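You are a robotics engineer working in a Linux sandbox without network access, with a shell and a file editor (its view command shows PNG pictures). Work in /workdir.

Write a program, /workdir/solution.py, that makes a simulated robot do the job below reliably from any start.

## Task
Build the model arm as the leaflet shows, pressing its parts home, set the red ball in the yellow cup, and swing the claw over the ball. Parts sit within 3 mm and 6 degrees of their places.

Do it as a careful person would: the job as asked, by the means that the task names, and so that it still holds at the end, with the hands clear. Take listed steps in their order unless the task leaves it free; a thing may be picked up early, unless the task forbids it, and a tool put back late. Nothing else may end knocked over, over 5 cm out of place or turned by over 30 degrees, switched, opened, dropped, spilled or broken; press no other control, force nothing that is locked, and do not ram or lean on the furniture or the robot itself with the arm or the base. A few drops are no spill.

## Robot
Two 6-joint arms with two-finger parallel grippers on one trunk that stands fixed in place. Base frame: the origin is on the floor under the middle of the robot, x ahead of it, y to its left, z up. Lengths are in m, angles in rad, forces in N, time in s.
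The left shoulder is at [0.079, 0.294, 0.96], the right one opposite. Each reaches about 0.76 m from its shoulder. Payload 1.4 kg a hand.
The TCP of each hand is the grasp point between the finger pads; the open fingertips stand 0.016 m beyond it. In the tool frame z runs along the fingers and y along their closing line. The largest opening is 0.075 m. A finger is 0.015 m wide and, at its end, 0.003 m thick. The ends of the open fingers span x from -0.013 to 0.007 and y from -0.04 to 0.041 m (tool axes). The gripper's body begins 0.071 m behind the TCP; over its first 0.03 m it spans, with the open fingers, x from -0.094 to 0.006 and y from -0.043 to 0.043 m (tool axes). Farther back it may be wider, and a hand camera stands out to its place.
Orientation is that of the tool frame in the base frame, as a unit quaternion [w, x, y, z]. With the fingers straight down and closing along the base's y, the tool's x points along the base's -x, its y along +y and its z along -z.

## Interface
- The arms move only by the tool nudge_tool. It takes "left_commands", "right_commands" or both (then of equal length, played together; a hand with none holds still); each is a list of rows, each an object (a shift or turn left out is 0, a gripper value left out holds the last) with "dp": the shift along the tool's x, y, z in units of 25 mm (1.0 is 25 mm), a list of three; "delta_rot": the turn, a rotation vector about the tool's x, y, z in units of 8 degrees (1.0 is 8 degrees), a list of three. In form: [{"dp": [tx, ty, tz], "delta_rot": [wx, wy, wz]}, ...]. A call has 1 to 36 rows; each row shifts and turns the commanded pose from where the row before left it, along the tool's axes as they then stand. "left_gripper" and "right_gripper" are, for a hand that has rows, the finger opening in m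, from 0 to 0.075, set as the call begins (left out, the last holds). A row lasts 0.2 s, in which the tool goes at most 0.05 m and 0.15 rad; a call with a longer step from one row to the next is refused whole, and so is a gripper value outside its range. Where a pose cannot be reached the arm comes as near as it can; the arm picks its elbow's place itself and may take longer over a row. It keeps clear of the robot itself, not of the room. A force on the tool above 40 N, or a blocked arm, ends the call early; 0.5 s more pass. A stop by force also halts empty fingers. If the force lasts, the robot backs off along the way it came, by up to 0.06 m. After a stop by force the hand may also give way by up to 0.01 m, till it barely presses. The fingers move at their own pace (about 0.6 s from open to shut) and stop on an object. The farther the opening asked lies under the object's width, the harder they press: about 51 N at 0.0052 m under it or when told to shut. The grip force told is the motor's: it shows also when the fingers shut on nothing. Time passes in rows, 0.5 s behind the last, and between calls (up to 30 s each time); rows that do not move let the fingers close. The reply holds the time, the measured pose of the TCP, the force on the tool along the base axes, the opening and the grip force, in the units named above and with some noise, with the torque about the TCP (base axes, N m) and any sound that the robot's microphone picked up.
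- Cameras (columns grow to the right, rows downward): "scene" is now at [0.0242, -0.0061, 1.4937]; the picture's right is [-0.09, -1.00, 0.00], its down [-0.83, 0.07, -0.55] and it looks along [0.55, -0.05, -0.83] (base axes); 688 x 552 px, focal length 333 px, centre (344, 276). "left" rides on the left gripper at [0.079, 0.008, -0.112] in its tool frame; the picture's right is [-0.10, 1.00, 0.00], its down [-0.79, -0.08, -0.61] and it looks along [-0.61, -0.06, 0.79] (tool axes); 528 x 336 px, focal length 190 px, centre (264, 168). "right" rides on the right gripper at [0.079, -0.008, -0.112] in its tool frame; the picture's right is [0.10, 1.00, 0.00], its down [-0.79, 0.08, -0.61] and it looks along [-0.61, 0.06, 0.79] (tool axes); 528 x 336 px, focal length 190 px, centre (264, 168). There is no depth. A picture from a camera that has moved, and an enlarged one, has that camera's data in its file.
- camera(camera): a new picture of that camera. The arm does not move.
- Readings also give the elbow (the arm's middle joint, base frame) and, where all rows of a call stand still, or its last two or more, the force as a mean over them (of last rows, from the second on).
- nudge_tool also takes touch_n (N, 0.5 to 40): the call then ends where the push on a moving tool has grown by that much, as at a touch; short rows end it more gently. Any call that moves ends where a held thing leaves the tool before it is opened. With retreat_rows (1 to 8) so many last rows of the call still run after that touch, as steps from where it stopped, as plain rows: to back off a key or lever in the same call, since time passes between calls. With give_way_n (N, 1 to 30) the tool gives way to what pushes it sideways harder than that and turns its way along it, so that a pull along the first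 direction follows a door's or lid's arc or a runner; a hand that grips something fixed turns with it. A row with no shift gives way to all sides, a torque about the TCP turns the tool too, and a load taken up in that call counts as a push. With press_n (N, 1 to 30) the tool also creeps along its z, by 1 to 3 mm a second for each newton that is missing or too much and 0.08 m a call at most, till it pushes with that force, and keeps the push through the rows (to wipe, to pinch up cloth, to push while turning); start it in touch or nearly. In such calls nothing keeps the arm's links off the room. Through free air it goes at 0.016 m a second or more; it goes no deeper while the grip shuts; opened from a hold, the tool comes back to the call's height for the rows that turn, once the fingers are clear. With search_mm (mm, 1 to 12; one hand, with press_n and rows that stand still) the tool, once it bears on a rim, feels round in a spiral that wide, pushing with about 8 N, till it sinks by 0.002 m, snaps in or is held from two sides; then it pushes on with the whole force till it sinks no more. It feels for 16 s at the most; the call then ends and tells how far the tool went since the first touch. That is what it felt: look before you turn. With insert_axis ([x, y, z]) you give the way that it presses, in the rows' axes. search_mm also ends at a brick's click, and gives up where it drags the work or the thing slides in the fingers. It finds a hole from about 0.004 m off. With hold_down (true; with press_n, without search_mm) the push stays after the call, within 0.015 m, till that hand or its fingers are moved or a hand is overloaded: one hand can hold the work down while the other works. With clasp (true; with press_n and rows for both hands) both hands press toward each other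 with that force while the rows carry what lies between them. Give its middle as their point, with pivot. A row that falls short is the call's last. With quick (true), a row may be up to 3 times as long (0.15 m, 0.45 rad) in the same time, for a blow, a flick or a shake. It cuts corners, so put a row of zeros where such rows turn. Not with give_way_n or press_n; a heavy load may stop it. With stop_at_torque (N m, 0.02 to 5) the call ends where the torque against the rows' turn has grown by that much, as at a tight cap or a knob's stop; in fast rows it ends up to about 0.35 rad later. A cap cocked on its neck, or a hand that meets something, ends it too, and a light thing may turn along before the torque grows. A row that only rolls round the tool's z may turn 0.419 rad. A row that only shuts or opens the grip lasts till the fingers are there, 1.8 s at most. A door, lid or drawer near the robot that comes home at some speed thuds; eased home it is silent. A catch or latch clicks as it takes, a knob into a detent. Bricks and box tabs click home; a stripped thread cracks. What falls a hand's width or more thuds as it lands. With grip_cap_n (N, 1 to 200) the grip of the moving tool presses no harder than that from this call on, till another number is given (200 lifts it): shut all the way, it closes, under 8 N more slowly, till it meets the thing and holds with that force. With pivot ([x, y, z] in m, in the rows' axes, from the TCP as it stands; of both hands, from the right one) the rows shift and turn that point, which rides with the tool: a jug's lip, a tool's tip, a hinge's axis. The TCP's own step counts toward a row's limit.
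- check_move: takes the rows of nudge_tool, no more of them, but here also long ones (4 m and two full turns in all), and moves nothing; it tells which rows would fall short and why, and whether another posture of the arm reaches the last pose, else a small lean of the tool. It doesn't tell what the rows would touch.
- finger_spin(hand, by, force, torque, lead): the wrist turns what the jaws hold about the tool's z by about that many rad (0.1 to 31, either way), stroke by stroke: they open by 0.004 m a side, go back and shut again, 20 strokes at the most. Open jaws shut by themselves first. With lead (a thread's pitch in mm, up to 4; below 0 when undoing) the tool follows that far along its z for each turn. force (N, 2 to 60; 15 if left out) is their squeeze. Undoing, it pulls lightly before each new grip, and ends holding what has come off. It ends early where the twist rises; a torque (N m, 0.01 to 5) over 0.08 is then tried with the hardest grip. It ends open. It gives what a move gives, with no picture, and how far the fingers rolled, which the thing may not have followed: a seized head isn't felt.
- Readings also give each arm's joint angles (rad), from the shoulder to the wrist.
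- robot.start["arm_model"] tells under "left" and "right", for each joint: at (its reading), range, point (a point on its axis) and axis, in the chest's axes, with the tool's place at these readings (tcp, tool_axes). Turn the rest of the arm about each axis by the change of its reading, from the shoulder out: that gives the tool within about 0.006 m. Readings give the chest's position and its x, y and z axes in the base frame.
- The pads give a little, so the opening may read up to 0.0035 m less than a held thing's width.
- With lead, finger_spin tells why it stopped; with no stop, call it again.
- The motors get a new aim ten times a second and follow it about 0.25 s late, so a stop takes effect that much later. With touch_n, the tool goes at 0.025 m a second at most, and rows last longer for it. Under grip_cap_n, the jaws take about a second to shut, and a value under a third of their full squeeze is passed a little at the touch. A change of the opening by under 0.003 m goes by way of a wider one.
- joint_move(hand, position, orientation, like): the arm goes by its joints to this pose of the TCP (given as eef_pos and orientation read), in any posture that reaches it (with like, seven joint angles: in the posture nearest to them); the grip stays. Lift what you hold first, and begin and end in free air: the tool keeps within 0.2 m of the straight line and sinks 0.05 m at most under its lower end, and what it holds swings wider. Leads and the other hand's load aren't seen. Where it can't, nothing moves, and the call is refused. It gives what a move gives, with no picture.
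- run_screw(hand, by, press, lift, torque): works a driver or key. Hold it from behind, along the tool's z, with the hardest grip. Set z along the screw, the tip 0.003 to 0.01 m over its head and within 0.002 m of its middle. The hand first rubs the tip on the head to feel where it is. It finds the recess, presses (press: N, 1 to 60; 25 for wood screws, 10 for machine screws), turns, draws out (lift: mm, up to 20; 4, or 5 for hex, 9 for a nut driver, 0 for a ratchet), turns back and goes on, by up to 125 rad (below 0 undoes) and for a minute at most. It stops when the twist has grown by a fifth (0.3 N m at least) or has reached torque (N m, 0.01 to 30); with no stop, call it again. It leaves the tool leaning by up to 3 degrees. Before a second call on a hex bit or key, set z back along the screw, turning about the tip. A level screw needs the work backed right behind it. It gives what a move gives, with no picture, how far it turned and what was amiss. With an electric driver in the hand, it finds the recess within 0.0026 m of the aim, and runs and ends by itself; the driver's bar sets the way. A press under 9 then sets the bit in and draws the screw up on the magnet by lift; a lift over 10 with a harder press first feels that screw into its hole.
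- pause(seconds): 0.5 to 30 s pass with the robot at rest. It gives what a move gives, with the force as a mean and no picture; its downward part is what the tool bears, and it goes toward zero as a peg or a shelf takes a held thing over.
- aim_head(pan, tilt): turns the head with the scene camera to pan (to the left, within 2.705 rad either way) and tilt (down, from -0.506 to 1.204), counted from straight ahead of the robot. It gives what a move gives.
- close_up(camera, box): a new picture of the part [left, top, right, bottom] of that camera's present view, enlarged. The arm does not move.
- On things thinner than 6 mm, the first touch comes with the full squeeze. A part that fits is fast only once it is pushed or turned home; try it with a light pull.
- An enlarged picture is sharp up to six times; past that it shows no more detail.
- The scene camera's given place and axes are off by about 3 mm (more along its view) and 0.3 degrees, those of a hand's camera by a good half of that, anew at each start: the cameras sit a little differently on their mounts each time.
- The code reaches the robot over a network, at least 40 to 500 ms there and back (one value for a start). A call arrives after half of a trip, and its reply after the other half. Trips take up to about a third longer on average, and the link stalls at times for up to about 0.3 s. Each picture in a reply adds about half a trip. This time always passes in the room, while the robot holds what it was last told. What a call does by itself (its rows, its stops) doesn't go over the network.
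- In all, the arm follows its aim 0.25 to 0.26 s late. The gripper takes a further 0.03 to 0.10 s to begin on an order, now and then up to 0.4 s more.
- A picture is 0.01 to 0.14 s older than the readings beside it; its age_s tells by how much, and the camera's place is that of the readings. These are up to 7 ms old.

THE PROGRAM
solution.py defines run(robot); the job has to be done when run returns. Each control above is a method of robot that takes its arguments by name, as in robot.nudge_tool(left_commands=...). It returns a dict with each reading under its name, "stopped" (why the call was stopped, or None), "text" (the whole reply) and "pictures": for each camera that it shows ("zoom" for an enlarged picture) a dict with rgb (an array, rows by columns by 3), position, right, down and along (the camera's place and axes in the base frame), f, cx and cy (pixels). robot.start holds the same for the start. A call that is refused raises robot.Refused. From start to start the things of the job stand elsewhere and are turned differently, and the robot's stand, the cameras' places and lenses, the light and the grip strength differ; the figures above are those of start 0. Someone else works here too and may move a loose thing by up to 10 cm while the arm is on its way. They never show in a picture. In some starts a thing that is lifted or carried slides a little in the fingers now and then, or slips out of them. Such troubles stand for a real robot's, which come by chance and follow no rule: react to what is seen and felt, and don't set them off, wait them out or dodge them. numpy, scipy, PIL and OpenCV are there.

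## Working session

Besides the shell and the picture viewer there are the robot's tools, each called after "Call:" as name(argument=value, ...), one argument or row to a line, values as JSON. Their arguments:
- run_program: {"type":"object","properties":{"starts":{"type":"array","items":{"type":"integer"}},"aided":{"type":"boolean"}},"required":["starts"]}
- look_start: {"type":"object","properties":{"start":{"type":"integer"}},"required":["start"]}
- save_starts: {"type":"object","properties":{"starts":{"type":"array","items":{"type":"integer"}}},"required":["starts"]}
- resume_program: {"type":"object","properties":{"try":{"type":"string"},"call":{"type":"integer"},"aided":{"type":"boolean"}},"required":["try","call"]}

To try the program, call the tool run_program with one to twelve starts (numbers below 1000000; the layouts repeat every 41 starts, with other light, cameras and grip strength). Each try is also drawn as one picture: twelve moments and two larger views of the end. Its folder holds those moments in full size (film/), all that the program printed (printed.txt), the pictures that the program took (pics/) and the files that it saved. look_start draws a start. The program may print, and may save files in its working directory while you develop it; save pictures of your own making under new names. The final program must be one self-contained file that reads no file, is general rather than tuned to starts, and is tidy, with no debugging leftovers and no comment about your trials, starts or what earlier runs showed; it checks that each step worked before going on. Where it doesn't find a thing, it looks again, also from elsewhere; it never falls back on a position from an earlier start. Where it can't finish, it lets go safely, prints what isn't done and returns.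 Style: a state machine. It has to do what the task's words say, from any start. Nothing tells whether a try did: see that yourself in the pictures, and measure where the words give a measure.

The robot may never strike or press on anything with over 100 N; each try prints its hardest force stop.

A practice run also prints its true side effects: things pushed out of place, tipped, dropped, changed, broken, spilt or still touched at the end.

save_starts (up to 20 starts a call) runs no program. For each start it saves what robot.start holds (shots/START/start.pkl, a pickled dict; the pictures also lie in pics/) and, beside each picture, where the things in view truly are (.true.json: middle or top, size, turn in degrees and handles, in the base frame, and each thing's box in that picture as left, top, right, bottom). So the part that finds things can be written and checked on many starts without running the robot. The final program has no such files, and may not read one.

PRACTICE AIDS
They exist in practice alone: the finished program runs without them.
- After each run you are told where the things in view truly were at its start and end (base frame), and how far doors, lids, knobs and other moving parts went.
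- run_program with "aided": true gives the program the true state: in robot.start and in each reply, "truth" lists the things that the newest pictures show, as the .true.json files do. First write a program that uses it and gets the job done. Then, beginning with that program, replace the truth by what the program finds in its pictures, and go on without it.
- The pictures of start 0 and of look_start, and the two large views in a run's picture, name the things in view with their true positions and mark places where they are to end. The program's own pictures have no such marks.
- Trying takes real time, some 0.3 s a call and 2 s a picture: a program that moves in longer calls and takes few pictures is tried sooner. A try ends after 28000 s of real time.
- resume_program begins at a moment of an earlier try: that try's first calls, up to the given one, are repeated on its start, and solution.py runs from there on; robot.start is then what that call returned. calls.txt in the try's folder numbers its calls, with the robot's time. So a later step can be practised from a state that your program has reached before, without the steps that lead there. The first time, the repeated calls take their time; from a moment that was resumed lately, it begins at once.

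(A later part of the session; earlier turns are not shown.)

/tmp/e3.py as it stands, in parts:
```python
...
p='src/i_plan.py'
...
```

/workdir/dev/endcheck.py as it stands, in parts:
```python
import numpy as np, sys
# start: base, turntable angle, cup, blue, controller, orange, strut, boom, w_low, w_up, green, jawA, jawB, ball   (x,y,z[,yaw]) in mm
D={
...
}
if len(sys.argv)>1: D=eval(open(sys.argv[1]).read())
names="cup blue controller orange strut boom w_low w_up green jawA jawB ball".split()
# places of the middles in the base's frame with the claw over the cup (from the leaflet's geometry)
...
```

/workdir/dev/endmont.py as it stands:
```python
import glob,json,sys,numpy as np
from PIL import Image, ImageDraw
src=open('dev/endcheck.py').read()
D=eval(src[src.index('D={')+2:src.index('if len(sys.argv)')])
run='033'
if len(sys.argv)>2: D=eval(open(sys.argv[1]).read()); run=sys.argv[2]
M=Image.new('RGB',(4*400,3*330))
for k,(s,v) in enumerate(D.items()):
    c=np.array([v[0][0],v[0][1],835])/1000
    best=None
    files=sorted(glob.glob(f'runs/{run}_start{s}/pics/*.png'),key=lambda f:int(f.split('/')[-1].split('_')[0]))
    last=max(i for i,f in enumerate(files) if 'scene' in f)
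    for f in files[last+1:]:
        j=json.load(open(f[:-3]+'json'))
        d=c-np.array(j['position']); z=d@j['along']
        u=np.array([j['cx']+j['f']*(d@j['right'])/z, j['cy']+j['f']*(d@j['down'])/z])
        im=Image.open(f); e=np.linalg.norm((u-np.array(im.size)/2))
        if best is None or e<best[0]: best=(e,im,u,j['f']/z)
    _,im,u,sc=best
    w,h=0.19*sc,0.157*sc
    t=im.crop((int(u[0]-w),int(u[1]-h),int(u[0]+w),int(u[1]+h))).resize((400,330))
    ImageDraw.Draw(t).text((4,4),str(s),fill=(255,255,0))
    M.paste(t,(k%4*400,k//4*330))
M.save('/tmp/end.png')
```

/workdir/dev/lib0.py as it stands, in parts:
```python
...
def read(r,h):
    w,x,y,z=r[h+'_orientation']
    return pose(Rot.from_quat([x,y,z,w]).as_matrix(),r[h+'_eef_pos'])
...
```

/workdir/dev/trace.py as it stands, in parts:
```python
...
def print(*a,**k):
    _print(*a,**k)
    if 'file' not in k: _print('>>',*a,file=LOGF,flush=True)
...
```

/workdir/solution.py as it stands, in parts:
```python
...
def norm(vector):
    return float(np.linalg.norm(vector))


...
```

```bash
cd /workdir && cat > dev/end034.txt <<'P'
{
82:((516,-199,753,-85),54.3,(526,-313,766),(469,-231,772,-86),(507,-80,772,-85),(513,-154,789,-85),(513,-162,843,-86),(518,-220,897,-86),(511,-130,897),(510,-129,908),(516,-199,907,-85),(551,-311,873,-86),(500,-315,873,94),(526,-313,797)),
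84:((512,-297,753,-92),54.8,(508,-412,766),(461,-323,772,-92),(516,-178,772,-92),(514,-252,789,-92),(513,-260,843,-92),(511,-318,897,-92),(515,-227,897),(515,-226,908),(512,-297,907,-92),(532,-412,873,-92),(481,-410,873,88),(508,-412,797)),
85:((396,-301,753,-88),55.4,(401,-416,766),(348,-331,772,-87),(391,-182,772,-88),(395,-256,789,-88),(395,-265,843,-88),(397,-322,897,-88),(394,-231,897),(393,-231,908),(396,-301,907,-87),(426,-415,873,-88),(375,-417,873,92),(401,-416,797)),
86:((509,-244,753,90),54.8,(510,-129,766),(559,-217,772,89),(508,-363,772,90),(509,-289,789,90),(509,-281,843,90),(509,-223,897,90),(508,-313,897),(508,-313,908),(509,-244,907,90),(484,-129,873,90),(536,-129,873,-90),(510,-129,797)),
91:((493,-160,753,-89),55.4,(495,-275,766),(443,-188,772,-89),(492,-41,772,-90),(493,-115,789,-90),(493,-123,843,-90),(493,-181,897,-90),(492,-90,897),(493,-90,908),(493,-160,907,-90),(519,-275,873,-90),(467,-275,873,90),(495,-275,797)),
92:((534,-361,753,-86),54.3,(542,-475,766),(486,-392,772,-86),(526,-242,772,-86),(531,-316,789,-87),(532,-324,843,-86),(535,-382,897,-86),(529,-291,897),(529,-291,908),(534,-361,907,-86),(567,-474,873,-86),(515,-477,873,94),(542,-475,797)),
95:((460,-145,753,-88),56,(464,-260,766),(411,-174,772,-88),(457,-26,772,-88),(459,-100,789,-89),(459,-108,843,-89),(461,-166,897,-88),(458,-75,897),(458,-75,908),(460,-145,907,-88),(489,-259,873,-88),(437,-260,873,92),(464,-260,797)),
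99:((479,-255,753,-91),56,(477,-370,766),(428,-282,772,-92),(481,-136,772,-91),(480,-210,789,-92),(480,-218,843,-92),(478,-276,897,-92),(481,-184,897),(480,-185,908),(478,-255,907,-92),(500,-370,873,-92),(448,-369,873,88),(477,-370,797)),
102:((418,-317,753,-87),54.6,(424,-432,766),(369,-348,772,-87),(411,-198,772,-86),(415,-272,789,-87),(415,-281,843,-87),(418,-338,897,-87),(413,-247,897),(413,-247,908),(417,-317,907,-87),(449,-431,873,-87),(398,-433,873,93),(424,-432,797)),
153:((447,-215,753,88),54.7,(450,-100,766),(498,-189,772,89),(443,-334,772,88),(446,-260,789,89),(446,-252,843,88),(448,-194,897,88),(444,-285,897),(445,-284,908),(447,-215,907,88),(425,-99,873,88),(477,-101,873,-92),(450,-100,797)),
158:((465,-309,753,178),55.2,(350,-304,766),(439,-258,772,178),(584,-314,772,178),(510,-311,789,177),(501,-310,843,176),(444,-307,897,177),(535,-311,897),(534,-311,908),(465,-308,907,177),(349,-328,873,177),(351,-277,873,-3),(350,-304,797)),
118:((485,-150,753,-90),54.7,(485,-265,766),(435,-178,772,-90),(485,-31,772,-90),(485,-105,789,-90),(485,-114,843,-90),(485,-171,897,-90),(485,-80,897),(485,-80,908),(485,-150,907,-90),(511,-265,873,-90),(460,-265,873,90),(485,-265,797)),
}
P
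python3 dev/endcheck.py dev/end034.txt; python3 dev/endmont.py dev/end034.txt 034
```

```text
82 worst part cup 1.1 mm, worst turn 1 deg, claw off ball 0.5 mm
84 worst part jawA 2.1 mm, worst turn 0 deg, claw off ball 1.8 mm
85 worst part w_low 1.0 mm, worst turn 1 deg, claw off ball 0.5 mm
86 worst part w_low 1.1 mm, worst turn 1 deg, claw off ball 0.0 mm
91 worst part jawB 1.9 mm, worst turn 1 deg, claw off ball 2.0 mm
92 worst part jawB 1.5 mm, worst turn 1 deg, claw off ball 1.1 mm
95 worst part jawB 1.3 mm, worst turn 1 deg, claw off ball 1.1 mm
99 worst part jawB 3.4 mm, worst turn 1 deg, claw off ball 3.0 mm
102 worst part boom 1.2 mm, worst turn 1 deg, claw off ball 0.5 mm
153 worst part jawB 1.0 mm, worst turn 1 deg, claw off ball 1.0 mm
158 worst part jawA 1.8 mm, worst turn 2 deg, claw off ball 1.5 mm
118 worst part jawB 0.8 mm, worst turn 0 deg, claw off ball 0.5 mm
```

View /tmp/end.png

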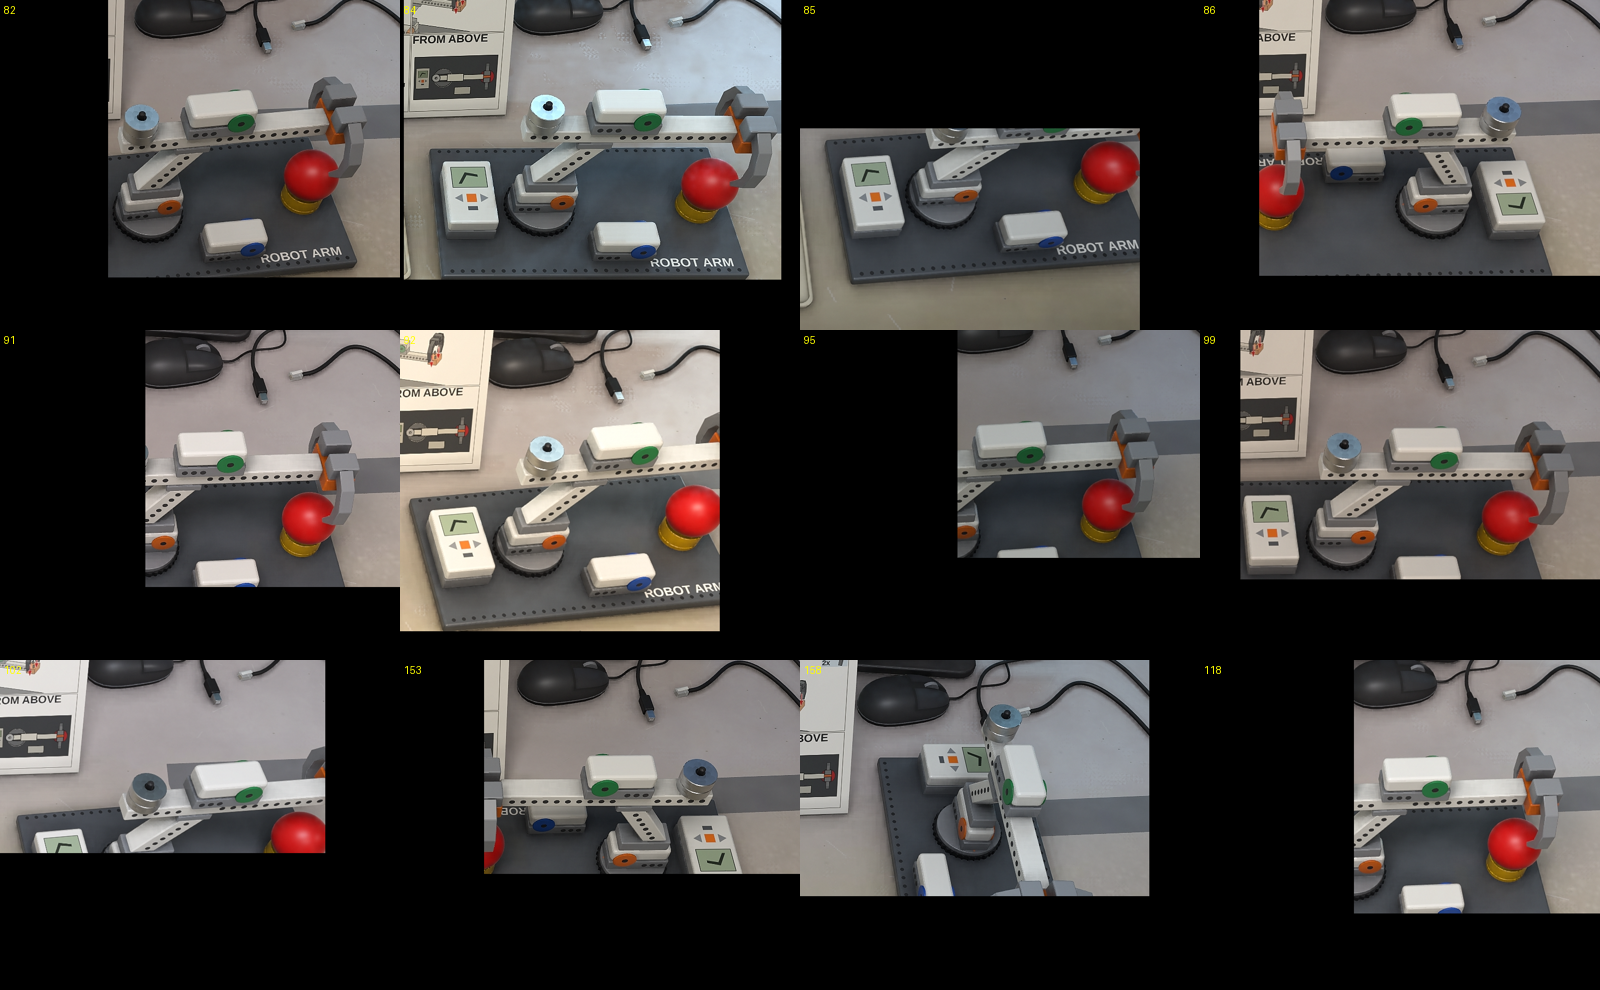

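```bash
cd /workdir && python3 - <<'P'
import numpy as np
src=open('dev/endcheck.py').read()
D=eval(src[src.index('D={')+2:src.index('if len(sys.argv)')]); D.update(eval(open('dev/end034.txt').read()))
names="cup blue controller orange strut boom w_low w_up green jawA jawB ball".split()
T=dict(orange=(0,0,789),strut=(8.5,0,843),boom=(66,0,897),w_low=(-25,0,897),w_up=(-25,0,908),green=(45.3,0,907),jawA=(160.3,25.7,873),jawB=(160.3,-25.7,873))
B=dict(cup=(115.3,0,766),blue=(28,-50,772),controller=(-119,0,772),ball=(115.3,0,797))
R=lambda a:np.array([[np.cos(a),np.sin(a)],[-np.sin(a),np.cos(a)]])
for s,v in D.items():
    b=np.array(v[0][:2],float); p={n:np.array(x[:3],float) for n,x in zip(names,v[2:])}
    a=np.arctan2(*(p['cup']-p['controller'])[1::-1]); axis=b+R(a).T@(-45,0)
    t=a+np.radians(55-v[1])       # the turntable's true angle
    e={n:np.linalg.norm(np.r_[R(t)@(p[n][:2]-axis),p[n][2]]-T[n]) for n in T}
    e.update({n:np.linalg.norm(np.r_[R(a)@(p[n][:2]-b),p[n][2]]-B[n]) for n in B})
    h=np.arctan2(*((p['jawA']+p['jawB'])/2-(p['w_low']+p['w_up'])/2)[1::-1])   # the boom's own heading
    f={n:np.linalg.norm(np.r_[R(h)@(p[n][:2]-p['boom'][:2])+(66,0),p[n][2]]-T[n]) for n in ('w_low','w_up','green','jawA','jawB')}
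    g={**e,**f}
    print(s,'to turntable: %s %.1f'%(max(e,key=e.get),max(e.values())),'| to its carrier: %s %.1f'%(max(g,key=g.get),max(g.values())))
P
cmp solution.py runs/034_start118/solution.py && cmp solution.py runs/033_start66/solution.py && echo same file
echo "tries with retries:"; grep -l Trouble runs/03[34]_start*/printed.txt | wc -l
grep -c "left the tool" runs/03[34]_start*/printed.txt | grep -v ":0"; grep -h Trouble runs/03[34]_start*/printed.txt | cut -c1-70 | sort | uniq -c | sort -rn
```

```text
66 to turntable: jawA 1.7 | to its carrier: boom 0.7
67 to turntable: jawB 1.6 | to its carrier: w_low 1.1
68 to turntable: jawB 3.0 | to its carrier: boom 1.2
69 to turntable: w_low 1.2 | to its carrier: w_low 1.0
70 to turntable: jawA 4.0 | to its carrier: boom 1.4
72 to turntable: w_low 1.1 | to its carrier: w_low 1.0
73 to turntable: w_up 1.0 | to its carrier: w_up 1.1
74 to turntable: jawB 1.4 | to its carrier: w_low 1.1
75 to turntable: jawA 2.8 | to its carrier: w_low 1.0
78 to turntable: jawA 0.9 | to its carrier: jawA 0.9
79 to turntable: jawB 1.1 | to its carrier: jawA 0.6
96 to turntable: jawB 2.1 | to its carrier: w_low 1.3
82 to turntable: jawB 2.1 | to its carrier: cup 1.1
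84 to turntable: jawA 2.5 | to its carrier: jawA 1.4
85 to turntable: orange 0.9 | to its carrier: orange 0.9
86 to turntable: w_low 1.1 | to its carrier: w_low 1.0
91 to turntable: jawB 0.8 | to its carrier: w_low 0.8
92 to turntable: jawB 3.4 | to its carrier: boom 1.2
95 to turntable: jawA 2.8 | to its carrier: boom 1.5
99 to turntable: jawA 1.1 | to its carrier: jawA 1.2
102 to turntable: jawA 2.2 | to its carrier: boom 1.6
153 to turntable: jawB 1.8 | to its carrier: w_up 1.0
158 to turntable: w_up 1.4 | to its carrier: w_up 0.9
118 to turntable: jawA 0.6 | to its carrier: jawB 0.6
same file
tries with retries:
14
runs/033_start66/printed.txt:1
runs/033_start96/printed.txt:1
runs/034_start158/printed.txt:2
runs/034_start92/printed.txt:2
runs/034_start95/printed.txt:1
      4 Trouble: the left arm was stopped: stopped in row 10 (left hand): the 
      3 Trouble: the left jaw does not go home.
      2 Trouble: the right hand is held up on its way to the jaw.
      2 Trouble: the right arm was stopped: stopped in row 10 (right hand): th
      2 Trouble: the left hand stays 8 mm short of the cup.
      2 Trouble: the jaw sticks on the pegs of its stand.
      2 Trouble: the jaw does not show as it was seen.
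      1 Trouble: the right jaw stands 4 mm above its seat.
      1 Trouble: the right hand stays 19 mm short of the boom.
      1 Trouble: the right fingers shut to 25 mm on the strut.
      1 Trouble: the orange does not show as it was seen.
      1 Trouble: the left jaw is held up on its way down.
      1 Trouble: the left hand stays 9 mm short of the boom.
      1 Trouble: the left hand stays 8 mm short of the jaw.
      1 Trouble: the left arm was stopped: stopped in row 8 (left hand): the h
      1 Trouble: the jaw lies 30 mm from where it was seen.
      1 Trouble: the jaw does not show in the right hand.
      1 Trouble: the green does not show as it was seen.
      1 Trouble: the boom lies 17 mm from where it was seen.
      1 Trouble: the boom does not show as it was seen.
      1 Trouble: the blue motor is not to be found.
      1 Trouble: the blue does not show as it was seen.
```

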